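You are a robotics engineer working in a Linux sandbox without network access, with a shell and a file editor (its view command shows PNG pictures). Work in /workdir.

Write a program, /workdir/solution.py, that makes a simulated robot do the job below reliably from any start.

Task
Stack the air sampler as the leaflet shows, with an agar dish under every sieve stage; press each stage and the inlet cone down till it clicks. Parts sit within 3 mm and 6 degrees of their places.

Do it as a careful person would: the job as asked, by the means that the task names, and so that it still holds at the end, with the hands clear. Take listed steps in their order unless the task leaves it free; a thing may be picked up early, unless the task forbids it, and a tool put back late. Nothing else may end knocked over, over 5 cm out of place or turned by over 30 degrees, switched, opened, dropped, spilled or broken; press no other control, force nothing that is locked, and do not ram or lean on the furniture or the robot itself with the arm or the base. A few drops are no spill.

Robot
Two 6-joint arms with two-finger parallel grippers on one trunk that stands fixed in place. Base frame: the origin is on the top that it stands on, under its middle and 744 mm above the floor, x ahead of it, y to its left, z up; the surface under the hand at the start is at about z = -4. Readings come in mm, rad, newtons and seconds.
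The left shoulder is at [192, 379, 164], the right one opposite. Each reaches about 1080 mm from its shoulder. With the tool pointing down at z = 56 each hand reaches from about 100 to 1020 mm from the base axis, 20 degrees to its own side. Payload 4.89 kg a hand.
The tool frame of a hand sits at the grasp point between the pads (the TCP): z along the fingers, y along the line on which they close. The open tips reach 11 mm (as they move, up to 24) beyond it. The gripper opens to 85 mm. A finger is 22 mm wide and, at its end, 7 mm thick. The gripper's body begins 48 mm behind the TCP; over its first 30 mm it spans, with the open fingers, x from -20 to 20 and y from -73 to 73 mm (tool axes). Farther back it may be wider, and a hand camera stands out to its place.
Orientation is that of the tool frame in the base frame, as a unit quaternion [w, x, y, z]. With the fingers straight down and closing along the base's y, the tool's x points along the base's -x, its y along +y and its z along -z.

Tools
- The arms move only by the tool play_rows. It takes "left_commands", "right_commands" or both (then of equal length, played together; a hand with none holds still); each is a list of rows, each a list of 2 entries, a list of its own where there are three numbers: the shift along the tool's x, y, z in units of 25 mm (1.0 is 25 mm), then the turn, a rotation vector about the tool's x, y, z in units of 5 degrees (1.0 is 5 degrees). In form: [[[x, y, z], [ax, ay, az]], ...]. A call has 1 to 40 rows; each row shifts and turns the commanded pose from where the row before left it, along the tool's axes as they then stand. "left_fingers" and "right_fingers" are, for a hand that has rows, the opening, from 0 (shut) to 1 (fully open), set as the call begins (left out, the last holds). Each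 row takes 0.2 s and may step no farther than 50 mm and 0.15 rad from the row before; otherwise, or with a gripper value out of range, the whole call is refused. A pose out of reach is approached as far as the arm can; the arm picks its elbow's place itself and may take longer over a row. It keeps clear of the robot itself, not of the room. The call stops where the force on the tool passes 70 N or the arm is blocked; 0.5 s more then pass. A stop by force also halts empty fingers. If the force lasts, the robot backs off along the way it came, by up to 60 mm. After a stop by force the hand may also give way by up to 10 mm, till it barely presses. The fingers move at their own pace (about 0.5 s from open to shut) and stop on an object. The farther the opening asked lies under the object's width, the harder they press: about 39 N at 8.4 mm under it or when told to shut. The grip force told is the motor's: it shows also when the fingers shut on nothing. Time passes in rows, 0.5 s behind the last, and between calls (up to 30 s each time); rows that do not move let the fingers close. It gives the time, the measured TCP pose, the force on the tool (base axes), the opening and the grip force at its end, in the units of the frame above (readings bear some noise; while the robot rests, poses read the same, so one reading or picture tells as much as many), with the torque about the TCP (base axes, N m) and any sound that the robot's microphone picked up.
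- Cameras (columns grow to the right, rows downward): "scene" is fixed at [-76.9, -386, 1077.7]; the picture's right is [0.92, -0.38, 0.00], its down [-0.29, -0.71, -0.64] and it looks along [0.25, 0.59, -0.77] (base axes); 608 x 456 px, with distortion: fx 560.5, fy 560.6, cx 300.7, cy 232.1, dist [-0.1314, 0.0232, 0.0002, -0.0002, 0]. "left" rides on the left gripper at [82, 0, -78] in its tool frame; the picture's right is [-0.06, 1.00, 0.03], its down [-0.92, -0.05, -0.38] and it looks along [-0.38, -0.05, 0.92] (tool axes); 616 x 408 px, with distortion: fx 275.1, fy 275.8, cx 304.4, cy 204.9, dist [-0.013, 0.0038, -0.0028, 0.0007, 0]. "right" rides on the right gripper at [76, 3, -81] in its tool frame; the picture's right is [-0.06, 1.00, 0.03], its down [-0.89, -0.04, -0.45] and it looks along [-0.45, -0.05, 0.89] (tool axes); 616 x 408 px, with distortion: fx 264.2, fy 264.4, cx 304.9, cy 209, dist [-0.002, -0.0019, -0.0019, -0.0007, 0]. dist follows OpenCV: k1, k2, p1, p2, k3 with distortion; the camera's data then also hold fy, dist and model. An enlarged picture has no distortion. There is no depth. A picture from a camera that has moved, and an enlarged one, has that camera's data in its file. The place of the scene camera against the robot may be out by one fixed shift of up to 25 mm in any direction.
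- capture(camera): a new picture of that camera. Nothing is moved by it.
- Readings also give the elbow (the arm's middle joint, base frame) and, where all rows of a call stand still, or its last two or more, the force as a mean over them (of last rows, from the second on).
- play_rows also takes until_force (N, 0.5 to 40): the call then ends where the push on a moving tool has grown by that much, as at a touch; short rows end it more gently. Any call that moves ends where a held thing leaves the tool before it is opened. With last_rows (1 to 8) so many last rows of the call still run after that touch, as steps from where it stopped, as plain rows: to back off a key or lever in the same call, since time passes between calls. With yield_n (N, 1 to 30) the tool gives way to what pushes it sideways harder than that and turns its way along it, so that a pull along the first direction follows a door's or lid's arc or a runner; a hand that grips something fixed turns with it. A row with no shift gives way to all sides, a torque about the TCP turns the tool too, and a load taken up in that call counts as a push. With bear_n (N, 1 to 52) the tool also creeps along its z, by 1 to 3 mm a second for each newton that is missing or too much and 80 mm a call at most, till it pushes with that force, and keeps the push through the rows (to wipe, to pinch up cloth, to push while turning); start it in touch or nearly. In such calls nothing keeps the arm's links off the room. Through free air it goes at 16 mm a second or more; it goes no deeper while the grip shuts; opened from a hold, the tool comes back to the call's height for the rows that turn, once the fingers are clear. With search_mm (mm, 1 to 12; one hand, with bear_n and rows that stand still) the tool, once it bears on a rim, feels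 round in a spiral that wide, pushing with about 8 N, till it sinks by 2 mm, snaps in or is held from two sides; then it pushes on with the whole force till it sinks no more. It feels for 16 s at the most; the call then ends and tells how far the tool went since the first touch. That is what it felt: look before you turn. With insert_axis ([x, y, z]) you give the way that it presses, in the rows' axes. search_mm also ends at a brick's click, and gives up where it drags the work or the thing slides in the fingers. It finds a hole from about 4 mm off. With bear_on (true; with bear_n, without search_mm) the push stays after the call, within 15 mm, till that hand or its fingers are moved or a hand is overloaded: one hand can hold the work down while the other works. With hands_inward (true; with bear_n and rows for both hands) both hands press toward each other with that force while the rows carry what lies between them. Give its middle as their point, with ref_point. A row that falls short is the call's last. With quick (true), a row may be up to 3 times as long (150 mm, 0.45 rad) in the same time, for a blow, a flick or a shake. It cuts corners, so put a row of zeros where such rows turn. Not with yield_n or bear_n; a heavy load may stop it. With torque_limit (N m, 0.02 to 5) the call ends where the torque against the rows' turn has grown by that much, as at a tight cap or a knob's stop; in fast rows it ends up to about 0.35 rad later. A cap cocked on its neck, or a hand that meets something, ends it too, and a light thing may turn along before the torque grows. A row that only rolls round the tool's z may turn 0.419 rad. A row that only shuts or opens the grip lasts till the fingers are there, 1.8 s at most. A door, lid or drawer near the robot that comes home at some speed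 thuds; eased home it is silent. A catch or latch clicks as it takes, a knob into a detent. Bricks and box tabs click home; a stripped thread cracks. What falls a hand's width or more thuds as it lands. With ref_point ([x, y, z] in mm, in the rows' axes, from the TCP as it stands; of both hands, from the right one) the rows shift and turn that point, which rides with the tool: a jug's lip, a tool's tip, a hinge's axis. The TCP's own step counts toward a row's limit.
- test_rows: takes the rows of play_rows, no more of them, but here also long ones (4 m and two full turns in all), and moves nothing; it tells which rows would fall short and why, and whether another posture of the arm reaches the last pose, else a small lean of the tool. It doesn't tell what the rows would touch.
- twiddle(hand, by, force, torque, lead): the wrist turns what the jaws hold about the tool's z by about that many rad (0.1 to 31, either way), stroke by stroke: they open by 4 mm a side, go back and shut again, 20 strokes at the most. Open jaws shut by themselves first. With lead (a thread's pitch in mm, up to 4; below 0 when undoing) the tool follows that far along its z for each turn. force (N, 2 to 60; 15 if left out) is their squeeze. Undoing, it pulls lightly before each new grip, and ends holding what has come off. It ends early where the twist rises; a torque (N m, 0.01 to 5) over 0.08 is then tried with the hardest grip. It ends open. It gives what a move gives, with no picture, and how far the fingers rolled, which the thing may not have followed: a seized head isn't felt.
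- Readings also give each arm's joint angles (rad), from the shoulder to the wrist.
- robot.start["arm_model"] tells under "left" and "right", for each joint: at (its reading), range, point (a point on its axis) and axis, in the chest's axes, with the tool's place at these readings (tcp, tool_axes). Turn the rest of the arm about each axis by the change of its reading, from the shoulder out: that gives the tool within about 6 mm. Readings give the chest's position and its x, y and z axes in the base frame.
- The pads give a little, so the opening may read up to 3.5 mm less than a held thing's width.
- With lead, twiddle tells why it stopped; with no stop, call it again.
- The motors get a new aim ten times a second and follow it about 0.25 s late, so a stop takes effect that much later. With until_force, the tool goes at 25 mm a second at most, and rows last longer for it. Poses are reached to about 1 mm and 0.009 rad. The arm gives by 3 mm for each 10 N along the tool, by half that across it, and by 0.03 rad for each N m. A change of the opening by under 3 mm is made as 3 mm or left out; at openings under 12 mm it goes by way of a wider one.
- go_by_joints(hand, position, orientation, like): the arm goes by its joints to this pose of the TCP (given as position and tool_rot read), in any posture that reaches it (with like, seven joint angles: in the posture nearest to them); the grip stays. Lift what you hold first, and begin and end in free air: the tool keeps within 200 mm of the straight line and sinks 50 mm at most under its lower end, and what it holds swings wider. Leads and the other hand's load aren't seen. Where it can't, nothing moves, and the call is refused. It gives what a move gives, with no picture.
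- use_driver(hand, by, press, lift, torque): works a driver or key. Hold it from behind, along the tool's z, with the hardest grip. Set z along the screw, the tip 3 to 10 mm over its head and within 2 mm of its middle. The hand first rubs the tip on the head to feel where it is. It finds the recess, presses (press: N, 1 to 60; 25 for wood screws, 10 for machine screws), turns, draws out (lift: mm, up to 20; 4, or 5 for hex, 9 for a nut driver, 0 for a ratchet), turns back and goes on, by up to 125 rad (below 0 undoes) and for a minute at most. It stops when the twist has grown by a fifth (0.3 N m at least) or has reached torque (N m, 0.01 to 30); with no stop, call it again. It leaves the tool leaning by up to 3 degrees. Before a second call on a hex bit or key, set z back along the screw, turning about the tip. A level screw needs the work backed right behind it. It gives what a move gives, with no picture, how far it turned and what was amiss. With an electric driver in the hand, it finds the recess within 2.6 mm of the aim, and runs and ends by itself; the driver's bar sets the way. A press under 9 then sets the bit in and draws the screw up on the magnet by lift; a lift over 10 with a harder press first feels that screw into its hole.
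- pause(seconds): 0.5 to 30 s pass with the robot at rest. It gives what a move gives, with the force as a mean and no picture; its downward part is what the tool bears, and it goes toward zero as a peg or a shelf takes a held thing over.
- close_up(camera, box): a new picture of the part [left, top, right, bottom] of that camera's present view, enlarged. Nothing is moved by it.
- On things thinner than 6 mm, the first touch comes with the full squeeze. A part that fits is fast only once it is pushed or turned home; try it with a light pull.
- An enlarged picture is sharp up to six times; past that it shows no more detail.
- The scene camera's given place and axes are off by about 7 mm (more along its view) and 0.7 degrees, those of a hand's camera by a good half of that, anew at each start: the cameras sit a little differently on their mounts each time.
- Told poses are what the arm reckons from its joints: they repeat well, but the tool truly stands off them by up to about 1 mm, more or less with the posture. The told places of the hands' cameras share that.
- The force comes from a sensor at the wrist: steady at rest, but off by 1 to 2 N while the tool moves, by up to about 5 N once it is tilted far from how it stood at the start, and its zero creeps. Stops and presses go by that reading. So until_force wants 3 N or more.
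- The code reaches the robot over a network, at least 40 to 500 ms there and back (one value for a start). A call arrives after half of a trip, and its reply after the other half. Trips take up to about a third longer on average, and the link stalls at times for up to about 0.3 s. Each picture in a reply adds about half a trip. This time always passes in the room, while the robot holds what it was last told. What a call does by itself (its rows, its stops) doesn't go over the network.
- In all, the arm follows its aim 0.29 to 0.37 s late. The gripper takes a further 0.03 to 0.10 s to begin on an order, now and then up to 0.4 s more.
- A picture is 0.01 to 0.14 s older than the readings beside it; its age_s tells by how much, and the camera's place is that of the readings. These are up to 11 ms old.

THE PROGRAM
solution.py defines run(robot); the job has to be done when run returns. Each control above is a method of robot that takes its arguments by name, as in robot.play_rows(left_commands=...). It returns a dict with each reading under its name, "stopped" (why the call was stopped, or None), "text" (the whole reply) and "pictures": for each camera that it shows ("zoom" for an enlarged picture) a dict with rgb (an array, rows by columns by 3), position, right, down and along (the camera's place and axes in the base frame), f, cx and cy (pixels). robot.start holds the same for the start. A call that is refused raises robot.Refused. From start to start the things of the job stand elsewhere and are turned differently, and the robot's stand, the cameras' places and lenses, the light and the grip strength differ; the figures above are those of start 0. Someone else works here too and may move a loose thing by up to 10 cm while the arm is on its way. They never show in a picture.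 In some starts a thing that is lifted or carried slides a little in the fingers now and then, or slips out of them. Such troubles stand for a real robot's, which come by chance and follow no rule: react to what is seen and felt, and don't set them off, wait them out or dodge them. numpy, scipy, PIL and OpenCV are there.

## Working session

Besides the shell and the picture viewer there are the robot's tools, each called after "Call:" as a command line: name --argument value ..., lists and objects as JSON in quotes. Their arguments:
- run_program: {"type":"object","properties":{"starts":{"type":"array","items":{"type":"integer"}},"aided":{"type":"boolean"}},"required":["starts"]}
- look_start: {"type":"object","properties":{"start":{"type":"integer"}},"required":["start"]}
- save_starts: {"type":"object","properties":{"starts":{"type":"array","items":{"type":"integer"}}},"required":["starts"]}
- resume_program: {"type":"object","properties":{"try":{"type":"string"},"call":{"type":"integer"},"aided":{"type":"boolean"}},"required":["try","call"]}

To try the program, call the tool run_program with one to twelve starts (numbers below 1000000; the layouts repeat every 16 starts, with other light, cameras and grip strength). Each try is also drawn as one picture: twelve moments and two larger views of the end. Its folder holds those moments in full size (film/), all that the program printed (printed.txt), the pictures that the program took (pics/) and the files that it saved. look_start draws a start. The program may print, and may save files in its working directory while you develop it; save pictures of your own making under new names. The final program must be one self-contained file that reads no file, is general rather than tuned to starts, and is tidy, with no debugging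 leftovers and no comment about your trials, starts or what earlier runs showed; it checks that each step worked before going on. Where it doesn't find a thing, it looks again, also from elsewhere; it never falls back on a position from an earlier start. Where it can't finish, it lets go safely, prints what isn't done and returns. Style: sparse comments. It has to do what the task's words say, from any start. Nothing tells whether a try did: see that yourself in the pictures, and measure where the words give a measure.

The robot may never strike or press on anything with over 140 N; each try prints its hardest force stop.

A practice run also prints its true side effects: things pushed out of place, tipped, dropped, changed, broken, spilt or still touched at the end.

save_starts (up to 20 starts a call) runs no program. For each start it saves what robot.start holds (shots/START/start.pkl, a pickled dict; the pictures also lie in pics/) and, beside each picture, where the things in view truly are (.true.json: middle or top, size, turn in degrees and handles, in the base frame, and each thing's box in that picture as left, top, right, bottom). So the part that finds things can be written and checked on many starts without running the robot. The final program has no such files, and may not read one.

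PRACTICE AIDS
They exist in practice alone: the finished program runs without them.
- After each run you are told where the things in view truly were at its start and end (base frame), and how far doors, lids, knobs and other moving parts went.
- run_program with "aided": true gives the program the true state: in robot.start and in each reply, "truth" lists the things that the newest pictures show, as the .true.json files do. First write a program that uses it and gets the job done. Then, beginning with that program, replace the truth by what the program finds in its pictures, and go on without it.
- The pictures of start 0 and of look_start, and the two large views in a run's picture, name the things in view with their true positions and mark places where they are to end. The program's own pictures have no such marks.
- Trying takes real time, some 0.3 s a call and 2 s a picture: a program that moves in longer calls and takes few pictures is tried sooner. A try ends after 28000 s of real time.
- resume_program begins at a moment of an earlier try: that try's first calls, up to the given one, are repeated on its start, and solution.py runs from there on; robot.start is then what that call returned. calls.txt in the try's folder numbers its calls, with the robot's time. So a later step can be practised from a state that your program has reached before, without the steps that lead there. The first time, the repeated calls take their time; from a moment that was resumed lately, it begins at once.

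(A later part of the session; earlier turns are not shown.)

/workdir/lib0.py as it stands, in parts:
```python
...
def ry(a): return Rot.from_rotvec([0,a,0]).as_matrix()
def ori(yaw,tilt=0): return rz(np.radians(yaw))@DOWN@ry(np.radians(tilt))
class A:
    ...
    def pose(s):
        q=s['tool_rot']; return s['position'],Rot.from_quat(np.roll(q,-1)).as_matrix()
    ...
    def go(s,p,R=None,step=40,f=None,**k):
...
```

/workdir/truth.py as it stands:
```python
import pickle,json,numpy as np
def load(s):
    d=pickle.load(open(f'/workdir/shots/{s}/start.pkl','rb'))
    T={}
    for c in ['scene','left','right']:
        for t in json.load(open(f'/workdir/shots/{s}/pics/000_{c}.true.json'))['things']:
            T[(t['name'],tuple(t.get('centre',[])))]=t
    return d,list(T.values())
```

```bash
cd /workdir; cat runs/008_start7/printed.txt | sed "s/, ('air s'.*//" | cut -c1-1500
```

```text
fine [-0.4 -0.1 -0.6] [-0.2  0.   0.4]
GRIP [309.8 149.8  25.8] [ 0.001  0.     1.    -0.001] [ 0.2 -0.4  0.3] 35.9 36.9 11.1 None {}
fine [-0.1  0.4 -0.5] [ 0.   0.3 -0.4]
BEAR [0, 0] [410.7 414.8  77.1] [-0.002  0.001  1.     0.001] [-0.9 -0.4  3.4] 35.9 36.4 18.9 None {}
[('small', [410.0, 415.0, 55.0], 0, [49.0, 61.0])
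fine [0.1 0.3 0. ]
BEAR [1.5, 0] [412. 415.  77.] [-0.002  0.     1.     0.002] [-2.2  0.2  6.3] 35.9 36.6 23.3 None {}
[('small', [411.0, 415.0, 55.0], 0, [49.0, 61.0])
fine [-0.2 -0.6  0.1] [-0.4 -0.5 -0.2] [ 0.   0.6 -0.4] [ 0.   0.6 -0.4]
BEAR [0, 1.8] [410.7 416.3  79.6] [ 0.002  0.     1.    -0.001] [-0.3 -1.3  2.9] 35.9 36.4 31.3 None {}
[('small', [410.0, 416.0, 57.0], 0, [51.0, 63.0])
fine [-0.8 -0.3 -0.2] [-0.2  0.5  0.3] [-0.2  0.4  0.3] [-0.2  0.4  0.3]
BEAR [-2.5, 0] [408.2 415.7  81. ] [-0.006  0.     1.    -0.001] [-1.2 -0.4  6. ] 35.9 36.3 39.3 None {}
[('small', [408.0, 416.0, 59.0], 1, [52.0, 65.0])
fine [ 0.5  0.5 -0.1] [0.6 0.  0.4] [0.6 0.  0.4] [-0.9 -0.3  0.4]
BEAR [3.5, 0] [410.6 414.   77.1] [-0.002 -0.005  1.     0.002] [0.1 0.3 0. ] 35.9 36.3 54.7 stopped in row 8 (left hand): it sank and bears again, or is held from two sides; the commanded pose is now the measured one {'the left tool went since the first touch': [-3.6, -1.2, -4.2], 'stopped in row 8 (left hand)': 'it sank and bears again, or is held from two sides; the commanded pose is now the measured one'}
[('small', [410.0, 414.0, 55.0], 0, [49.0, 61.0])
fine [-0.4  0.5  0.6] [-0.4  0.5  0.7] [0.4 0.  0.6] [0.4 0.1 0.6]
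BEAR [410.6 414.8  78.9] [-0.002  0.004  1.     0.002] [-0.1 -0.8 -0.1] 35.9 36.5 62.8 None {}
OPEN [410.6 414.8  78.5] [-0.002  0.003  1.     0.001] [ 0.4 -0.1  0.1] 45.9 0.0 63.9 None {}
[('small', [410.0, 415.0, 55.0], 0, [49.0, 61.0])
fine [0.  0.2 0.1]
GRIP [379.9 644.7  20.9] [-0.001 -0.002  1.     0.002] [ 0.2  0.  -0.1] 54.8 36.7 70.1 None {}
fine [ 0.3 -0.4  0.1] [ 0.4 -0.4  0.1] [-0.5  0.5  0.4] [ 0.3 -0.2  0.5]
BEAR [0, 0] [410.3 414.4  73.6] [0.    0.002 1.    0.   ] [-1.1 -1.1  6. ] 54.8 36.0 80.5 None {}
[('small', [410.0, 415.0, 55.0], 0, [49.0, 61.0]), ('purpl', [411.0, 415.0, 62.0], 0, [50.0, 73.0])
fine [-0.3  0.3  0.2] [-0.3  0.2  0.1] [-0.3  0.3  0.1] [-0.3  0.2  0.1]
BEAR [1.5, 0] [411.2 415.   73.4] [-0.001 -0.004  1.     0.002] [-1.1 -1.3  5.8] 54.8 36.7 88.5 None {}
[('small', [411.0, 416.0, 55.0], 0, [49.0, 61.0]), ('purpl', [412.0, 415.0, 62.0], 0, [50.0, 73.0])
fine [-0.6 -0.2 -0.4] [-0.7 -0.1 -0.4] [ 0.7  0.  -0.1] [ 0.6  0.1 -0.1]
BEAR [-1.5, 0] [410.1 415.5  73.2] [-0.002 -0.003  1.     0.   ] [-0.9 -0.8  4.9] 54.8 36.5 96.7 None {}
[('small', [411.0, 416.0, 55.0], 0, [49.0, 61.0]), ('purpl', [411.0, 415.0, 62.0], 0, [50.0, 73.0])
fine [ 0.  -0.2 -0.6]
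BEAR [0, 1.5] [410.6 416.5  73.3] [ 0.003 -0.002  1.    -0.001] [-1.5 -1.2  5.7] 54.8 36.7 101.0 None {}
[('small', [411.0, 417.0, 55.0], 0, [49.0, 61.0]), ('purpl', [411.0, 417.0, 62.0], 0, [50.0, 73.0])
fine [-0.4 -0.2 -0.1] [ 0.  -0.4 -0.4] [ 0.  -0.4 -0.4] [ 0.7  0.2 -0.3]
BEAR [0, -1.5] [410.5 414.2  73.3] [ 0.001 -0.002  1.     0.002] [-1.   0.1  5.9] 54.8 36.2 109.1 None {}
[('small', [411.0, 415.0, 55.0], 0, [49.0, 61.0]), ('purpl', [411.0, 414.0, 62.0], 0, [50.0, 73.0])
fine [ 0.2  0.3 -0.2] [ 0.1  0.3 -0.2]
BEAR [-2.5, 0] [408.6 414.5  73.6] [-0.001  0.003  1.     0.003] [-0.1 -0.6  5.3] 54.3 36.2 114.3 None {}
[('small', [410.0, 415.0, 55.0], 0, [49.0, 61.0]), ('purpl', [410.0, 415.0, 62.0], 1, [50.0, 74.0])
fine [ 0.6 -0.1  0.1] [ 0.2 -0.3 -0.6] [ 0.2 -0.3 -0.7] [ 0.2 -0.3 -0.7]
BEAR [3.5, 0] [412.8 414.1  72.7] [0.001 0.    1.    0.002] [4.9 1.9 3.8] 54.0 35.0 137.8 None {'the left tool went since the first touch': [-2.0, -0.5, -3.8]}
[('small', [408.0, 414.0, 55.0], 0, [49.0, 61.0]), ('purpl', [414.0, 414.0, 62.0], 10, [45.0, 79.0])
fine [-0.8 -0.5  0.3] [-0.8 -0.4  0.2] [-0.3  0.4  0.3] [-0.3  0.3  0.3]
BEAR [409.9 415.3  75.7] [ 0.008 -0.003  1.    -0.002] [-0.2 -0.9  5.3] 54.0 34.4 145.8 None {}
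OPEN [409.8 415.4  75.8] [ 0.008 -0.003  1.    -0.002] [-0.1 -0.5 -0.1] 66.4 0.2 147.3 None {}
[('small', [408.0, 415.0, 55.0], 0, [49.0, 61.0]), ('purpl', [414.0, 417.0, 61.0], 12, [42.0, 80.0])
SHUT [410.1 414.7 100.7] [-0.002  0.002  1.     0.   ] [-0.2 -0.1 -1.1] 38.1 0.0 149.5 None {}
fine [-0.2 -0.5  0. ] [0.6 0.4 0.2] [-0.2 -0.4  0.1] [-0.2 -0.3  0.1]
TOUCH [410.2 414.9  96.3] [-0.002  0.002  1.     0.   ] [ 0.1 -0.1  0.4] 38.3 0.1 155.6 stopped in row 4 (left hand): the force on the tool changed by as much as was asked; the commanded pose now lies on the row's line, as far along as the tool got {'stopped in row 4 (left hand)': "the force on the tool changed by as much as was asked; the commanded pose now lies on the row's line, as far along as the tool got"}
PRESS 15 [411.  414.4  90.3] [-0.001 -0.001  1.    -0.002] [ 1.8 -1.7  1.3] 38.1 0.1 157.7 None {}
PRESS 30 [411.4 413.7  89.5] [-0.003 -0.001  1.     0.005] [-0.2 -8.9 25.2] 36.5 29.7 159.3 None {}
PRESS 50 [411.3 415.7  85.9] [-0.004  0.     1.     0.011] [-8.8 -4.9 46.5] 44.0 30.3 161.5 None {}
PRESS 5 [411.6 414.2  89.7] [0.001 0.    1.    0.002] [ 1.3 -4.4  9.7] 36.5 5.0 163.0 None {}
TOUCH [409.  415.1  94. ] [-0.003  0.     1.    -0.003] [ 0.  -0.9 -0.3] 38.3 0.2 165.3 stopped in row 4 (left hand): the force on the tool changed by as much as was asked; the commanded pose now lies on the row's line, as far along as the tool got {'stopped in row 4 (left hand)': "the force on the tool changed by as much as was asked; the commanded pose now lies on the row's line, as far along as the tool got"}
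[('small', [408.0, 416.0, 55.0], 0, [49.0, 61.0]), ('purpl', [410.0, 422.0, 62.0], 12, [43.0, 80.0])
left hand would fall short: row 26, 27, 28, 29, 30, 31, 32, 33, 34, 35, 36, 37, 38, 39, 40 (row 26: the arm would meet the robot's body; short by 12.0 mm and 0.0 rad; no clear posture reaches the last pose from here; it does with the tool turned by [0.192, 0.192, 0.0] rad about the base axes)
dict_keys(['stopped', 'text', 'every row is in reach', 'truth', 'pictures']) every row is in reach
```

```bash
cd /workdir; python3 -c "
from truth import *
import os
D={}
for s in map(int,os.listdir('shots')):
    d,T=load(s)
    for t in T:
        if any(k in t['name'] for k in ['pump','leaflet','ferment']): D.setdefault(s%16,{})[t['name'][-8:]]=(t['centre'],t['yaw'],t['size'])
for s in sorted(D): print(s,D[s])
"
cat lib0.py - > solution.py <<'E'
import re
def rows_of(poses):
    out=[]
    for (p0,R0),(p1,R1) in zip(poses,poses[1:]):
        out.append([(R0.T@(p1-p0)/25).tolist(),(np.degrees(Rot.from_matrix(R0.T@R1).as_rotvec())/5).tolist()])
    return out
def run(robot):
    b=A(robot,'right'); b.go([500,-400,380],ori(-40))
    a=A(robot,'left'); a.last=b.last
    a.go([500,286,330],ori(0))
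    def test(z,yaw,lean,rs):
        R=ry(np.radians(lean))@ori(yaw)
        poses=[a.pose(),(np.array([500,286,z]),ori(yaw/2)),(np.array([500,286,z]),R)]+[(np.array([60+r,286,z]),R) for r in rs]
        t=robot.test_rows(left_commands=rows_of(poses))['text']
        m=re.search(r'\(row (\d+): ([^;]*)',t)
        if not m: return 'ok'
        k=int(m[1])-3
        return '%d%s'%(np.hypot(rs[max(k-1,0)],134),'b' if 'body' in m[2] else m[2][:8]) if k>0 else 'X'+m[2][:18]
    rs=np.arange(300,-20,-10.)
    for lean in [0,15,30,-15]:
      for z in [20,80,140,200,280]:
        print('lean',lean,'z',z,[test(z,y,lean,rs) for y in [-170,-135,-90,-45,0,45,90,135,170]])
    rs=np.arange(700,1080,10.)
    for lean in [0,-15,-30]:
        print('far lean',lean,[test(z,0,lean,rs) for z in [20,80,140,200,280]])
E
```

```text
0 {'ler pump': ([325.0, 450.0, 26.0], -112.0, [144.0, 125.0, 60.0]), ' leaflet': ([588.0, 483.0, 123.0], -86.0, [403.0, 185.0, 254.0])}
2 {' leaflet': ([619.0, 199.0, 121.0], -84.0, [390.0, 179.0, 246.0])}
4 {'ler pump': ([334.0, 445.0, 28.0], -76.0, [143.0, 124.0, 59.0]), ' leaflet': ([600.0, 322.0, 124.0], -88.0, [399.0, 183.0, 252.0])}
5 {'ler pump': ([355.0, 443.0, 29.0], -98.0, [152.0, 132.0, 63.0]), ' leaflet': ([616.0, 434.0, 132.0], -88.0, [426.0, 196.0, 269.0])}
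7 {'ler pump': ([411.0, 415.0, 23.0], -94.0, [142.0, 123.0, 59.0])}
8 {' leaflet': ([603.0, 397.0, 123.0], -90.0, [402.0, 184.0, 254.0]), 'ler pump': ([330.0, 387.0, 26.0], -120.0, [144.0, 125.0, 60.0])}
9 {' leaflet': ([611.0, -17.0, 122.0], -91.0, [417.0, 191.0, 263.0]), 'ermenter': ([511.0, -660.0, 72.0], 83.0, [165.0, 165.0, 162.0])}
12 {'ler pump': ([511.0, -497.0, 22.0], 128.0, [139.0, 120.0, 58.0]), ' leaflet': ([286.0, -630.0, 115.0], 132.0, [388.0, 178.0, 245.0])}
14 {' leaflet': ([622.0, 137.0, 120.0], -89.0, [394.0, 180.0, 249.0]), 'ler pump': ([377.0, 88.0, 25.0], -76.0, [141.0, 122.0, 59.0])}
15 {' leaflet': ([625.0, -87.0, 129.0], -83.0, [414.0, 190.0, 262.0]), 'ler pump': ([352.0, -129.0, 29.0], -92.0, [148.0, 128.0, 62.0])}
```

Call:
run_program --starts '[7]' --aided true

```text
start 7: the program ran to its end; ended at 21 s after 197 calls; force stops 0; side effects: none; picture: runs/009_start7/film.png
truly, at the start (base frame, mm): small agar dish middle [225.0, 121.0, 3.0], turned 158.0 degrees; small agar dish middle [228.0, 53.0, 3.0], turned -146.0 degrees; small agar dish middle [310.0, 150.0, 3.0], turned -18.0 degrees; small agar dish middle [304.0, 56.0, 3.0], turned -83.0 degrees; small agar dish middle [397.0, 122.0, 3.0], turned -174.0 degrees; small agar dish middle [387.0, 15.0, 3.0], turned -97.0 degrees; purple sieve stage middle [380.0, 645.0, 9.0], turned 86.0 degrees; blue sieve stage middle [332.0, 754.0, 9.0], turned -154.0 degrees; green sieve stage middle [283.0, 635.0, 9.0], turned 102.0 degrees; yellow sieve stage middle [471.0, 647.0, 9.0], turned 72.0 degrees; orange sieve stage middle [615.0, 644.0, 5.0], turned 54.0 degrees; red sieve stage middle [441.0, 734.0, 9.0], turned 53.0 degrees; inlet cone middle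 [461.0, 97.0, 24.0], turned -35.0 degrees; air sampler pump middle [411.0, 415.0, 23.0], turned -94.0 degrees; agar tray middle [341.0, 86.0, 0.0], turned -94.0 degrees; blue plug middle [525.0, -116.0, 1.0], turned 174.0 degrees
truly, at the end (base frame, mm): small agar dish middle [225.0, 121.0, 3.0], turned 158.0 degrees; small agar dish middle [228.0, 53.0, 3.0], turned -146.0 degrees; small agar dish middle [310.0, 150.0, 3.0], turned -18.0 degrees; small agar dish middle [304.0, 56.0, 3.0], turned -83.0 degrees; small agar dish middle [397.0, 122.0, 3.0], turned -174.0 degrees; small agar dish middle [387.0, 15.0, 3.0], turned -97.0 degrees; purple sieve stage middle [380.0, 645.0, 9.0], turned 86.0 degrees; blue sieve stage middle [332.0, 754.0, 9.0], turned -154.0 degrees; green sieve stage middle [283.0, 635.0, 9.0], turned 102.0 degrees; yellow sieve stage middle [471.0, 647.0, 9.0], turned 72.0 degrees; orange sieve stage middle [615.0, 644.0, 5.0], turned 54.0 degrees; red sieve stage middle [441.0, 734.0, 9.0], turned 53.0 degrees; inlet cone middle [461.0, 97.0, 24.0], turned -35.0 degrees; sampler leaflet middle [676.0, 358.0, 119.0], turned -98.0 degrees; air sampler pump middle [411.0, 415.0, 23.0], turned -94.0 degrees; bench fermenter middle [424.0, -295.0, 74.0], turned 99.0 degrees
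go [ 500. -400.  380.] err [-0.1 -0.5  0.2] [-0.4  -0.1  -0.12] F [ 1.2  0.3 -0.1] w 85.3 0.1 None t 3.1 1.9 {}
go [500. 286. 330.] err [ 0.1 -0.3 -0.8] [-0.11  0.11  0.11] F [-0.3  0.2  0.1] w 85.3 0.0 None t 5.4 1.4 {}
lean 0 z 20 ['257b', '257b', '257b', '257b', '257b', '257b', '257b', '257b', '257b']
lean 0 z 80 ['193b', '193b', '208b', '193b', '224b', '193b', '208b', '193b', '201b']
lean 0 z 140 ['179b', '193b', '208b', '193b', '201b', '193b', '208b', '193b', '179b']
lean 0 z 200 ['161b', '186b', '193b', '186b', '161b', '186b', '193b', '186b', '161b']
lean 0 z 280 ['ok', 'ok', 'ok', 'ok', 'ok', 'ok', 'ok', 'ok', 'ok']
lean 15 z 20 ['193b', '186b', '193b', '186b', '201b', '186b', '193b', '186b', '186b']
lean 15 z 80 ['179b', '179b', '201b', '179b', '201b', '179b', '201b', '179b', '179b']
lean 15 z 140 ['167b', '186b', '201b', '186b', '167b', '186b', '201b', '186b', '167b']
lean 15 z 200 ['161b', '179b', '186b', '179b', '161b', '179b', '186b', '179b', '161b']
lean 15 z 280 ['ok', 'ok', 'ok', 'ok', 'ok', 'ok', 'ok', 'ok', 'ok']
lean 30 z 20 ['156b', '161b', '173b', '156b', '179b', '161b', '173b', '156b', '156b']
lean 30 z 80 ['161b', '173b', '186b', '173b', '173b', '173b', '186b', '173b', '161b']
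lean 30 z 140 ['167b', '186b', '193b', '186b', '161b', '186b', '193b', '186b', '167b']
lean 30 z 200 ['161b', '173b', '179b', '173b', '156b', '173b', '179b', '173b', '161b']
lean 30 z 280 ['ok', 'ok', 'ok', 'ok', 'ok', 'ok', 'ok', 'ok', 'ok']
lean -15 z 20 ['319b', '319b', '319b', '319b', '319b', '319b', '319b', '319b', '319b']
lean -15 z 80 ['283b', '283b', '283b', '283b', '283b', '283b', '283b', '283b', '283b']
lean -15 z 140 ['201b', '201b', '224b', '201b', '232b', '201b', '224b', '201b', '201b']
lean -15 z 200 ['161b', '179b', '201b', '179b', '156b', '179b', '201b', '179b', '161b']
lean -15 z 280 ['ok', 'ok', 'ok', 'ok', 'ok', 'ok', 'ok', 'ok', 'ok']
far lean 0 ['919joint 3 ', '909joint 3 ', '900joint 3 ', '880joint 3 ', '840joint 3 ']
far lean -15 ['979joint 3 ', '969joint 3 ', '959joint 3 ', '949joint 3 ', '919joint 3 ']
far lean -30 ['1028joint 3 ', '1028joint 3 ', '1018joint 3 ', '1008joint 3 ', '979joint 3 ']
```

```bash
cd /workdir; mkdir -p src; cat > src/a_base.py <<'E'
"""Stack the six-stage air sampler: dish, stage, ..., inlet cone. Lengths in mm, angles in rad."""
from dataclasses import dataclass, field

import cv2
import numpy as np
from scipy import ndimage
from scipy.optimize import least_squares, linear_sum_assignment, minimize
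from scipy.spatial.transform import Rotation

UP = np.array([0.0, 0.0, 1.0])
STILL = [[0.0, 0.0, 0.0], [0.0, 0.0, 0.0]]
HIGH = 380.0


class Retry(Exception):
    """A step did not work, and may be tried again."""


class GiveUp(Exception):
    """The job cannot go on."""


def norm(v):
    return np.linalg.norm(v, axis=-1)


def wrap(angle):
    return (angle + np.pi) % (2 * np.pi) - np.pi


def heading(angle):
    return np.stack([np.cos(angle), np.sin(angle), np.zeros_like(angle)], -1)


def tip_reach(opening):
    return np.interp(opening, [0, 25, 37, 46, 56, 70, 85], [24.1, 23.9, 22.8, 21.7, 19.8, 16.4, 11.0])


def pose(point, yaw, tilt=0.0):
    """A tool pose: TCP, the heading that its camera faces, and its lean about the closing line."""
    return np.array([*point, yaw, tilt], float)


def raised(tool, by):
    return tool + np.array([0, 0, by, 0, 0])


def at_height(tool, z):
    return raised(tool, z - tool[2])


def axes(tool):
    yaw, tilt = tool[..., 3], tool[..., 4, None]
    ahead = heading(yaw)
    x = UP * np.sin(tilt) - ahead * np.cos(tilt)
    z = -UP * np.cos(tilt) - ahead * np.sin(tilt)
    return np.stack([x, np.cross(z, x), z], -1)


class View:
    """A picture with its camera. The mount correction is shared, so it may be learnt later."""

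    def __init__(self, picture, correction):
        self.rgb = np.ascontiguousarray(picture["rgb"], np.uint8)
        self.told_place = np.array(picture["position"], float)
        self.told_axes = np.array([picture[k] for k in ("right", "down", "along")], float).T
        self.focal = np.array([picture["f"], picture.get("fy", picture["f"])], float)
        self.middle = np.array([picture["cx"], picture["cy"]], float)
        self.dist = np.array(picture.get("dist", np.zeros(5)), float)
        self.correction = correction

    @property
    def place(self):
        return self.told_place + self.told_axes @ self.correction[:3]

    @property
    def axes(self):
        return self.told_axes @ cv2.Rodrigues(self.correction[3:])[0]

    def project(self, points):
        v = (points - self.place) @ self.axes
        depth = np.maximum(v[..., 2], 1e-3)
        x, y = v[..., 0] / depth, v[..., 1] / depth
        r2 = x * x + y * y
        k1, k2, p1, p2, k3 = self.dist
        gain = 1 + r2 * (k1 + r2 * (k2 + r2 * k3))
        bent = np.stack([x * gain + 2 * p1 * x * y + p2 * (r2 + 2 * x * x),
                         y * gain + 2 * p2 * x * y + p1 * (r2 + 2 * y * y)], -1)
        return np.where((r2 < 4)[..., None], bent * self.focal + self.middle, -1e4)

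    def ray(self, pixels):
        matrix = np.array([[self.focal[0], 0, self.middle[0]], [0, self.focal[1], self.middle[1]], [0, 0, 1]])
        flat = cv2.undistortPoints(np.array(pixels, float).reshape(-1, 1, 2), matrix, self.dist)[:, 0]
        return np.c_[flat, np.ones(len(flat))] @ self.axes.T

    def inside(self, pixels, margin=0):
        return np.all((pixels >= margin) & (pixels <= np.array(self.rgb.shape[1::-1]) - 1 - margin), -1)

    def sample(self, points, image=None):
        """Colours at a grid of base-frame points, and which of them are in the picture."""
        pixels = self.project(points).astype(np.float32)
        image = self.rgb.astype(np.float32) if image is None else image
        colours = cv2.remap(image, pixels, None, cv2.INTER_LINEAR, borderMode=cv2.BORDER_REPLICATE)
        return colours, self.inside(pixels)


E
cat > src/arm0.py <<'E'
class Arm:
    def __init__(self, robot, side, readings):
        self.robot, self.side, self.readings = robot, side, readings
        model = robot.start["arm_model"][side]
        self.base = np.array(model["point"][0]) + robot.start["chest position"]
        self.hand = 1.0 if side == "right" else -1.0
        self.correction = np.zeros(6)
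    def read(self, name):
        return np.array(self.readings[f"{self.side}_{name}"], float)
    def frame(self):
        return self.read("position"), Rotation.from_quat(np.roll(self.read("tool_rot"), -1)).as_matrix()
    @property
    def tool(self):
        p, R = self.frame()
        return pose(p, np.arctan2(-R[0, 1], R[1, 1]), np.arctan2(R[2, 0], -R[2, 2]))
    def polar(self, tool):
        d = tool[:2] - self.base[:2]
        r, a = norm(d), np.arctan2(d[1], d[0])
        off = self.hand * np.arcsin(min(1, 134 / r))
        return np.array([r, a, tool[2], wrap(tool[3] - a + off) + a - off, tool[4]])
    def path(self, start, end):
        a, b = self.polar(start), self.polar(end)
        d = b - a
        n = int(max(norm([d[0], d[1] * max(a[0], b[0]), d[2]]) / 40, norm(d[3:]) / 0.13)) + 1
        q = np.linspace(a, b, n + 1)[1:]
        return np.c_[self.base[:2] + q[:, :1] * heading(q[:, 1])[:, :2], q[:, 2:]]
    def rows(self, path):
        p, R = self.frame(); rows = []
        for tool in path:
            rows.append([(R.T @ (tool[:3] - p) / 25).tolist(), (np.degrees(Rotation.from_matrix(R.T @ axes(tool)).as_rotvec()) / 5).tolist()])
            p, R = tool[:3], axes(tool)
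        return rows
    def move(self, *goals):
        goals=[self.tool,*goals]
        rows = self.rows(np.concatenate([self.path(a,b) for a,b in zip(goals,goals[1:])]))
        for i in range(0, len(rows), 40):
            r=self.robot.play_rows(**{f"{self.side}_commands": rows[i:i + 40]})
            self.readings.update(r)
            for k in r:
                if 'reach' in k or 'stopped in' in k: print(k,r[k])
E
cat src/a_base.py src/arm0.py - > solution.py <<'E'
import pickle
def run(robot):
    rd=dict(robot.start); arms=[Arm(robot,s,rd) for s in('left','right')]
    log=[('start',c,p,robot.start['truth']) for c,p in robot.start['pictures'].items()]
    T={}
    def snap(a,tag):
        r=robot.capture(camera=a.side); log.append((tag,a.side,r['pictures'][a.side],r['truth']))
        for t in r['truth']: T[t['name']]=t
        return r['truth']
    home=lambda a,y: pose([a.base[0]+360,a.base[1]+a.hand*60,HIGH],y,.2)
    for a in arms: a.move(at_height(a.tool,HIGH),home(a,-1.2))
    for a in arms:
        for y in(-1.2,0,1.2):
            a.move(home(a,y));tr=snap(a,'home')
    r=robot.capture(camera='scene'); log.append(('scene','scene',r['pictures']['scene'],r['truth']))
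    for key in['agar dish','pump','sieve stage']:
        c=np.mean([t['centre'] for t in (tr if key!='pump' else T.values()) if key in t['name']],0)
        a=min(arms,key=lambda a:norm(c[:2]-a.base[:2]))
        d=c-a.base;y=np.arctan2(d[1],d[0])
        for s in(1,-1):
            a.move(pose([c[0],c[1],330],y+s*1.2,.2));snap(a,key)
        a.move(home(a,0))
    pickle.dump(log,open('log.pkl','wb'))
    print({k[-9:]:(t['centre'],t['yaw']) for k,t in T.items() if any(x in k for x in['pump','leaf','ferm'])})
E
```

```text
(no output)
```

Call:
run_program --starts '[3,6,12,15,9,2]' --aided true

```text
start 3: the program ran to its end; ended at 62 s after 30 calls; force stops 0; side effects: none; picture: runs/010_start3/film.png
truly, at the start (base frame, mm): small agar dish middle [145.0, 177.0, 3.0], turned 102.0 degrees; small agar dish middle [154.0, 65.0, 3.0], turned -54.0 degrees; small agar dish middle [232.0, 173.0, 3.0], turned 144.0 degrees; small agar dish middle [244.0, 106.0, 3.0], turned 34.0 degrees; small agar dish middle [315.0, 197.0, 3.0], turned 22.0 degrees; small agar dish middle [335.0, 79.0, 3.0], turned 159.0 degrees; purple sieve stage middle [234.0, 716.0, 9.0], turned 110.0 degrees; blue sieve stage middle [233.0, 832.0, 9.0], turned -151.0 degrees; green sieve stage middle [124.0, 801.0, 9.0], turned -14.0 degrees; yellow sieve stage middle [92.0, 692.0, 9.0], turned 131.0 degrees; orange sieve stage middle [341.0, 714.0, 9.0], turned -77.0 degrees; red sieve stage middle [328.0, 875.0, 9.0], turned 2.0 degrees; inlet cone middle [388.0, 177.0, 25.0], turned -69.0 degrees; agar tray middle [271.0, 149.0, 0.0], turned -83.0 degrees; blue plug middle [534.0, 2.0, 0.0], turned -173.0 degrees; teal t-shirt middle [404.0, 1119.0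, 43.0], its own corners (two of the hem, then the upper outer ends) [[253.0, 1056.0, 41.0], [242.0, 1147.0, 42.0], [338.0, 1212.0, 42.0], [361.0, 1013.0, 42.0]], the middle of its top edge [222.0, 1098.0, 34.0], 28% lying open
truly, at the end (base frame, mm): small agar dish middle [145.0, 177.0, 3.0], turned 102.0 degrees; small agar dish middle [154.0, 65.0, 3.0], turned -54.0 degrees; small agar dish middle [232.0, 173.0, 3.0], turned 144.0 degrees; small agar dish middle [244.0, 106.0, 3.0], turned 34.0 degrees; small agar dish middle [315.0, 197.0, 3.0], turned 22.0 degrees; small agar dish middle [335.0, 79.0, 3.0], turned 159.0 degrees; purple sieve stage middle [234.0, 716.0, 9.0], turned 110.0 degrees; blue sieve stage middle [233.0, 832.0, 9.0], turned -151.0 degrees; green sieve stage middle [124.0, 801.0, 9.0], turned -14.0 degrees; yellow sieve stage middle [92.0, 692.0, 9.0], turned 131.0 degrees; orange sieve stage middle [341.0, 714.0, 9.0], turned -77.0 degrees; red sieve stage middle [328.0, 875.0, 9.0], turned 2.0 degrees; inlet cone middle [388.0, 177.0, 25.0], turned -69.0 degrees; fermenter controller middle [550.0, -423.0, 57.0], turned 83.0 degrees; sampler leaflet middle [574.0, 531.0, 127.0], turned -84.0 degrees; bench fermenter middle [526.0, -188.0, 72.0], turned 51.0 degrees
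{'ontroller': ([550.0, -423.0, 57.0], 83.0), 'r leaflet': ([574.0, 531.0, 127.0], -84.0), 'fermenter': ([526.0, -188.0, 72.0], 51.0), 'pler pump': ([308.0, 488.0, 25.0], -84.0)}

start 6: the program ran to its end; ended at 59 s after 30 calls; force stops 0; side effects: none; picture: runs/010_start6/film.png
truly, at the start (base frame, mm): small agar dish middle [129.0, 73.0, 8.0], turned -119.0 degrees; small agar dish middle [213.0, 188.0, 8.0], turned -167.0 degrees; small agar dish middle [235.0, 54.0, 8.0], turned -85.0 degrees; small agar dish middle [309.0, 186.0, 8.0], turned -104.0 degrees; small agar dish middle [299.0, 86.0, 8.0], turned -9.0 degrees; purple sieve stage middle [243.0, 770.0, 13.0], turned -40.0 degrees; blue sieve stage middle [321.0, 746.0, 13.0], turned 150.0 degrees; green sieve stage middle [253.0, 650.0, 13.0], turned -75.0 degrees; yellow sieve stage middle [364.0, 683.0, 13.0], turned -124.0 degrees; orange sieve stage middle [152.0, 747.0, 13.0], turned -37.0 degrees; red sieve stage middle [149.0, 623.0, 13.0], turned -13.0 degrees; inlet cone middle [352.0, 114.0, 27.0], turned 28.0 degrees; sieve tray middle [241.0, 717.0, 5.0], turned -70.0 degrees; teal t-shirt middle [430.0, 1039.0, 47.0], its own corners (two of the hem, then the upper outer ends) [[276.0, 985.0, 45.0], [270.0, 1076.0, 46.0], [369.0, 1136.0, 47.0], [381.0, 935.0, 46.0]], the middle of its top edge [247.0, 1028.0, 38.0], 28% lying open; folded teal t-shirt middle [416.0, 1034.0, 27.0], turned 95.0 degrees; folded teal t-shirt middle [410.0, 1039.0, 7.0], turned 92.0 degrees
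truly, at the end (base frame, mm): small agar dish middle [129.0, 73.0, 8.0], turned -119.0 degrees; small agar dish middle [213.0, 188.0, 8.0], turned -167.0 degrees; small agar dish middle [235.0, 54.0, 8.0], turned -85.0 degrees; small agar dish middle [309.0, 186.0, 8.0], turned -104.0 degrees; small agar dish middle [299.0, 86.0, 8.0], turned -9.0 degrees; purple sieve stage middle [243.0, 770.0, 13.0], turned -40.0 degrees; blue sieve stage middle [321.0, 746.0, 13.0], turned 150.0 degrees; green sieve stage middle [253.0, 650.0, 13.0], turned -75.0 degrees; yellow sieve stage middle [364.0, 683.0, 13.0], turned -124.0 degrees; orange sieve stage middle [152.0, 747.0, 13.0], turned -37.0 degrees; red sieve stage middle [149.0, 623.0, 13.0], turned -13.0 degrees; inlet cone middle [352.0, 114.0, 27.0], turned 28.0 degrees; bench fermenter middle [455.0, -281.0, 79.0], turned 46.0 degrees; sampler leaflet middle [572.0, 340.0, 120.0], turned -90.0 degrees; fermenter controller middle [502.0, -511.0, 64.0], turned 104.0 degrees; air sampler pump middle [307.0, 408.0, 26.0], turned -67.0 degrees
{'fermenter': ([455.0, -281.0, 79.0], 46.0), 'r leaflet': ([572.0, 340.0, 120.0], -90.0), 'ontroller': ([502.0, -511.0, 64.0], 104.0), 'pler pump': ([307.0, 408.0, 26.0], -67.0)}

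start 12: the program ran to its end; ended at 53 s after 30 calls; force stops 0; side effects: none; picture: runs/010_start12/film.png
truly, at the start (base frame, mm): small agar dish middle [427.0, -216.0, 2.0], turned 118.0 degrees; small agar dish middle [346.0, -157.0, 2.0], turned -105.0 degrees; small agar dish middle [361.0, -252.0, 2.0], turned -170.0 degrees; small agar dish middle [292.0, -212.0, 2.0], turned -131.0 degrees; small agar dish middle [298.0, -328.0, 2.0], turned -101.0 degrees; small agar dish middle [245.0, -272.0, 2.0], turned 17.0 degrees; purple sieve stage middle [857.0, -624.0, 8.0], turned 130.0 degrees; blue sieve stage middle [695.0, -651.0, 8.0], turned -133.0 degrees; green sieve stage middle [787.0, -713.0, 8.0], turned 95.0 degrees; yellow sieve stage middle [651.0, -731.0, 8.0], turned 43.0 degrees; orange sieve stage middle [727.0, -799.0, 8.0], turned 73.0 degrees; red sieve stage middle [778.0, -566.0, 8.0], turned -149.0 degrees; inlet cone middle [245.0, -348.0, 22.0], turned 113.0 degrees; sampler leaflet middle [286.0, -630.0, 115.0], turned 132.0 degrees; agar tray middle [312.0, -256.0, 0.0], turned 139.0 degrees
truly, at the end (base frame, mm): small agar dish middle [427.0, -216.0, 2.0], turned 118.0 degrees; small agar dish middle [346.0, -157.0, 2.0], turned -105.0 degrees; small agar dish middle [361.0, -252.0, 2.0], turned -170.0 degrees; small agar dish middle [292.0, -212.0, 2.0], turned -131.0 degrees; small agar dish middle [298.0, -328.0, 2.0], turned -101.0 degrees; small agar dish middle [245.0, -272.0, 2.0], turned 17.0 degrees; purple sieve stage middle [857.0, -624.0, 8.0], turned 130.0 degrees; blue sieve stage middle [695.0, -651.0, 8.0], turned -133.0 degrees; green sieve stage middle [787.0, -713.0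, 8.0], turned 95.0 degrees; yellow sieve stage middle [651.0, -731.0, 8.0], turned 43.0 degrees; orange sieve stage middle [727.0, -799.0, 8.0], turned 73.0 degrees; red sieve stage middle [778.0, -566.0, 8.0], turned -149.0 degrees; inlet cone middle [245.0, -348.0, 22.0], turned 113.0 degrees; air sampler pump middle [511.0, -497.0, 22.0], turned 128.0 degrees; agar tray middle [312.0, -256.0, 0.0], turned 139.0 degrees; sampler leaflet middle [286.0, -630.0, 115.0], turned 132.0 degrees
{'pler pump': ([511.0, -497.0, 22.0], 128.0), 'r leaflet': ([286.0, -630.0, 115.0], 132.0)}

start 15: the program crashed; ended at 32 s after 20 calls; force stops 0; side effects: none; picture: runs/010_start15/film.png
truly, at the start (base frame, mm): small agar dish middle [204.0, -421.0, 8.0], turned 171.0 degrees; small agar dish middle [199.0, -517.0, 8.0], turned 37.0 degrees; small agar dish middle [269.0, -403.0, 8.0], turned 81.0 degrees; small agar dish middle [320.0, -508.0, 8.0], turned -27.0 degrees; small agar dish middle [380.0, -392.0, 8.0], turned -5.0 degrees; small agar dish middle [404.0, -495.0, 8.0], turned 14.0 degrees; purple sieve stage middle [219.0, 271.0, 14.0], turned 84.0 degrees; blue sieve stage middle [193.0, 178.0, 14.0], turned -48.0 degrees; green sieve stage middle [321.0, 217.0, 14.0], turned -166.0 degrees; yellow sieve stage middle [420.0, 175.0, 14.0], turned -110.0 degrees; orange sieve stage middle [315.0, 134.0, 14.0], turned -157.0 degrees; red sieve stage middle [439.0, 109.0, 14.0], turned 58.0 degrees; inlet cone middle [442.0, -437.0, 29.0], turned 8.0 degrees; sampler leaflet middle [625.0, -87.0, 129.0], turned -83.0 degrees; air sampler pump middle [352.0, -129.0, 29.0], turned -92.0 degrees; sieve tray middle [320.0, 193.0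, 4.0], turned -104.0 degrees
truly, at the end (base frame, mm): small agar dish middle [204.0, -421.0, 8.0], turned 171.0 degrees; small agar dish middle [199.0, -517.0, 8.0], turned 37.0 degrees; small agar dish middle [269.0, -403.0, 8.0], turned 81.0 degrees; small agar dish middle [320.0, -508.0, 8.0], turned -27.0 degrees; small agar dish middle [380.0, -392.0, 8.0], turned -5.0 degrees; small agar dish middle [404.0, -495.0, 8.0], turned 14.0 degrees; purple sieve stage middle [219.0, 271.0, 14.0], turned 84.0 degrees; blue sieve stage middle [193.0, 178.0, 14.0], turned -48.0 degrees; green sieve stage middle [321.0, 217.0, 14.0], turned -166.0 degrees; yellow sieve stage middle [420.0, 175.0, 14.0], turned -110.0 degrees; orange sieve stage middle [315.0, 134.0, 14.0], turned -157.0 degrees; red sieve stage middle [439.0, 109.0, 14.0], turned 58.0 degrees; inlet cone middle [442.0, -437.0, 29.0], turned 8.0 degrees; teal t-shirt middle [500.0, 505.0, 47.0], its own corners (two of the hem, then the upper outer ends) [[345.0, 451.0, 45.0], [339.0, 543.0, 46.0], [439.0, 602.0, 47.0], [450.0, 401.0, 46.0]], the middle of its top edge [316.0, 494.0, 39.0], 28% lying open; folded teal t-shirt middle [486.0, 500.0, 27.0], turned 95.0 degrees; agar tray middle [323.0, -449.0, 4.0], turned -76.0 degrees
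  return _methods._mean(a, axis=axis, dtype=dtype,
  ret = ret.dtype.type(ret / rcount)
Traceback (most recent call last):
  File "solution.py", line 164, in run
    a=min(arms,key=lambda a:norm(c[:2]-a.base[:2]))
  File "solution.py", line 164, in <lambda>
    a=min(arms,key=lambda a:norm(c[:2]-a.base[:2]))
                                 ~^^^^
IndexError: invalid index to scalar variable.

start 9: the program crashed; ended at 31 s after 20 calls; force stops 0; side effects: none; picture: runs/010_start9/film.png
truly, at the start (base frame, mm): small agar dish middle [201.0, -307.0, 1.0], turned -26.0 degrees; small agar dish middle [258.0, -291.0, 1.0], turned -80.0 degrees; small agar dish middle [279.0, -427.0, 1.0], turned 138.0 degrees; small agar dish middle [357.0, -292.0, 1.0], turned 65.0 degrees; small agar dish middle [359.0, -414.0, 1.0], turned -176.0 degrees; purple sieve stage middle [331.0, 297.0, 7.0], turned -112.0 degrees; blue sieve stage middle [315.0, 200.0, 7.0], turned 44.0 degrees; green sieve stage middle [397.0, 199.0, 7.0], turned 85.0 degrees; yellow sieve stage middle [203.0, 196.0, 7.0], turned -151.0 degrees; orange sieve stage middle [215.0, 326.0, 7.0], turned 53.0 degrees; red sieve stage middle [438.0, 280.0, 7.0], turned 126.0 degrees; inlet cone middle [420.0, -365.0, 22.0], turned 113.0 degrees; sampler leaflet middle [611.0, -17.0, 122.0], turned -91.0 degrees; bench fermenter middle [511.0, -660.0, 72.0], turned 83.0 degrees; yellow plug middle [581.0, -514.0, -2.0], turned -177.0 degrees; red plug middle [616.0, -512.0, -2.0], turned -177.0 degrees
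truly, at the end (base frame, mm): small agar dish middle [201.0, -307.0, 1.0], turned -26.0 degrees; small agar dish middle [178.0, -426.0, 1.0], turned -32.0 degrees; small agar dish middle [258.0, -291.0, 1.0], turned -80.0 degrees; small agar dish middle [279.0, -427.0, 1.0], turned 138.0 degrees; small agar dish middle [357.0, -292.0, 1.0], turned 65.0 degrees; small agar dish middle [359.0, -414.0, 1.0], turned -176.0 degrees; purple sieve stage middle [331.0, 297.0, 7.0], turned -112.0 degrees; blue sieve stage middle [315.0, 200.0, 7.0], turned 44.0 degrees; green sieve stage middle [397.0, 199.0, 7.0], turned 85.0 degrees; yellow sieve stage middle [203.0, 196.0, 7.0], turned -151.0 degrees; orange sieve stage middle [215.0, 326.0, 7.0], turned 53.0 degrees; red sieve stage middle [438.0, 280.0, 7.0], turned 126.0 degrees; inlet cone middle [420.0, -365.0, 22.0], turned 113.0 degrees; agar tray middle [302.0, -353.0, -2.0], turned -83.0 degrees; sieve tray middle [321.0, 259.0, -2.0], turned -90.0 degrees; teal t-shirt middle [493.0, 608.0, 41.0], its own corners (two of the hem, then the upper outer ends) [[338.0, 555.0, 38.0], [333.0, 647.0, 40.0], [433.0, 705.0, 40.0], [443.0, 505.0, 40.0]], the middle of its top edge [309.0, 599.0, 32.0], 28% lying open
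  return _methods._mean(a, axis=axis, dtype=dtype,
  ret = ret.dtype.type(ret / rcount)
Traceback (most recent call last):
  File "solution.py", line 164, in run
    a=min(arms,key=lambda a:norm(c[:2]-a.base[:2]))
  File "solution.py", line 164, in <lambda>
    a=min(arms,key=lambda a:norm(c[:2]-a.base[:2]))
                                 ~^^^^
IndexError: invalid index to scalar variable.

start 2: the program ran to its end; ended at 58 s after 30 calls; force stops 0; side effects: none; picture: runs/010_start2/film.png
truly, at the start (base frame, mm): small agar dish middle [212.0, 87.0, 8.0], turned -93.0 degrees; small agar dish middle [222.0, -12.0, 8.0], turned -11.0 degrees; small agar dish middle [294.0, 120.0, 8.0], turned -179.0 degrees; small agar dish middle [285.0, 29.0, 8.0], turned 57.0 degrees; small agar dish middle [383.0, 86.0, 8.0], turned 146.0 degrees; small agar dish middle [343.0, -11.0, 8.0], turned 82.0 degrees; purple sieve stage middle [308.0, 658.0, 14.0], turned -89.0 degrees; blue sieve stage middle [503.0, 627.0, 14.0], turned 122.0 degrees; green sieve stage middle [402.0, 641.0, 14.0], turned 147.0 degrees; yellow sieve stage middle [483.0, 545.0, 14.0], turned -164.0 degrees; orange sieve stage middle [376.0, 575.0, 14.0], turned 178.0 degrees; red sieve stage middle [252.0, 593.0, 14.0], turned -133.0 degrees; inlet cone middle [439.0, 62.0, 28.0], turned -100.0 degrees; sampler leaflet middle [619.0, 199.0, 121.0], turned -84.0 degrees; agar tray middle [318.0, 51.0, 5.0], turned -89.0 degrees; blue plug middle [521.0, -185.0, 6.0], turned 176.0 degrees
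truly, at the end (base frame, mm): small agar dish middle [212.0, 87.0, 8.0], turned -93.0 degrees; small agar dish middle [222.0, -12.0, 8.0], turned -11.0 degrees; small agar dish middle [294.0, 120.0, 8.0], turned -179.0 degrees; small agar dish middle [285.0, 29.0, 8.0], turned 57.0 degrees; small agar dish middle [383.0, 86.0, 8.0], turned 146.0 degrees; small agar dish middle [343.0, -11.0, 8.0], turned 82.0 degrees; purple sieve stage middle [308.0, 658.0, 14.0], turned -89.0 degrees; blue sieve stage middle [503.0, 627.0, 14.0], turned 122.0 degrees; green sieve stage middle [402.0, 641.0, 14.0], turned 147.0 degrees; yellow sieve stage middle [483.0, 545.0, 14.0], turned -164.0 degrees; orange sieve stage middle [376.0, 575.0, 14.0], turned 178.0 degrees; red sieve stage middle [252.0, 593.0, 14.0], turned -133.0 degrees; inlet cone middle [439.0, 62.0, 28.0], turned -100.0 degrees; bench fermenter middle [503.0, -332.0, 82.0], turned 125.0 degrees; air sampler pump middle [396.0, 334.0, 27.0], turned -101.0 degrees; fermenter controller middle [507.0, -570.0, 66.0], turned 94.0 degrees
{'fermenter': ([503.0, -332.0, 82.0], 125.0), 'pler pump': ([396.0, 334.0, 27.0], -101.0), 'r leaflet': ([619.0, 199.0, 121.0], -84.0), 'ontroller': ([507.0, -570.0, 66.0], 94.0)}
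```

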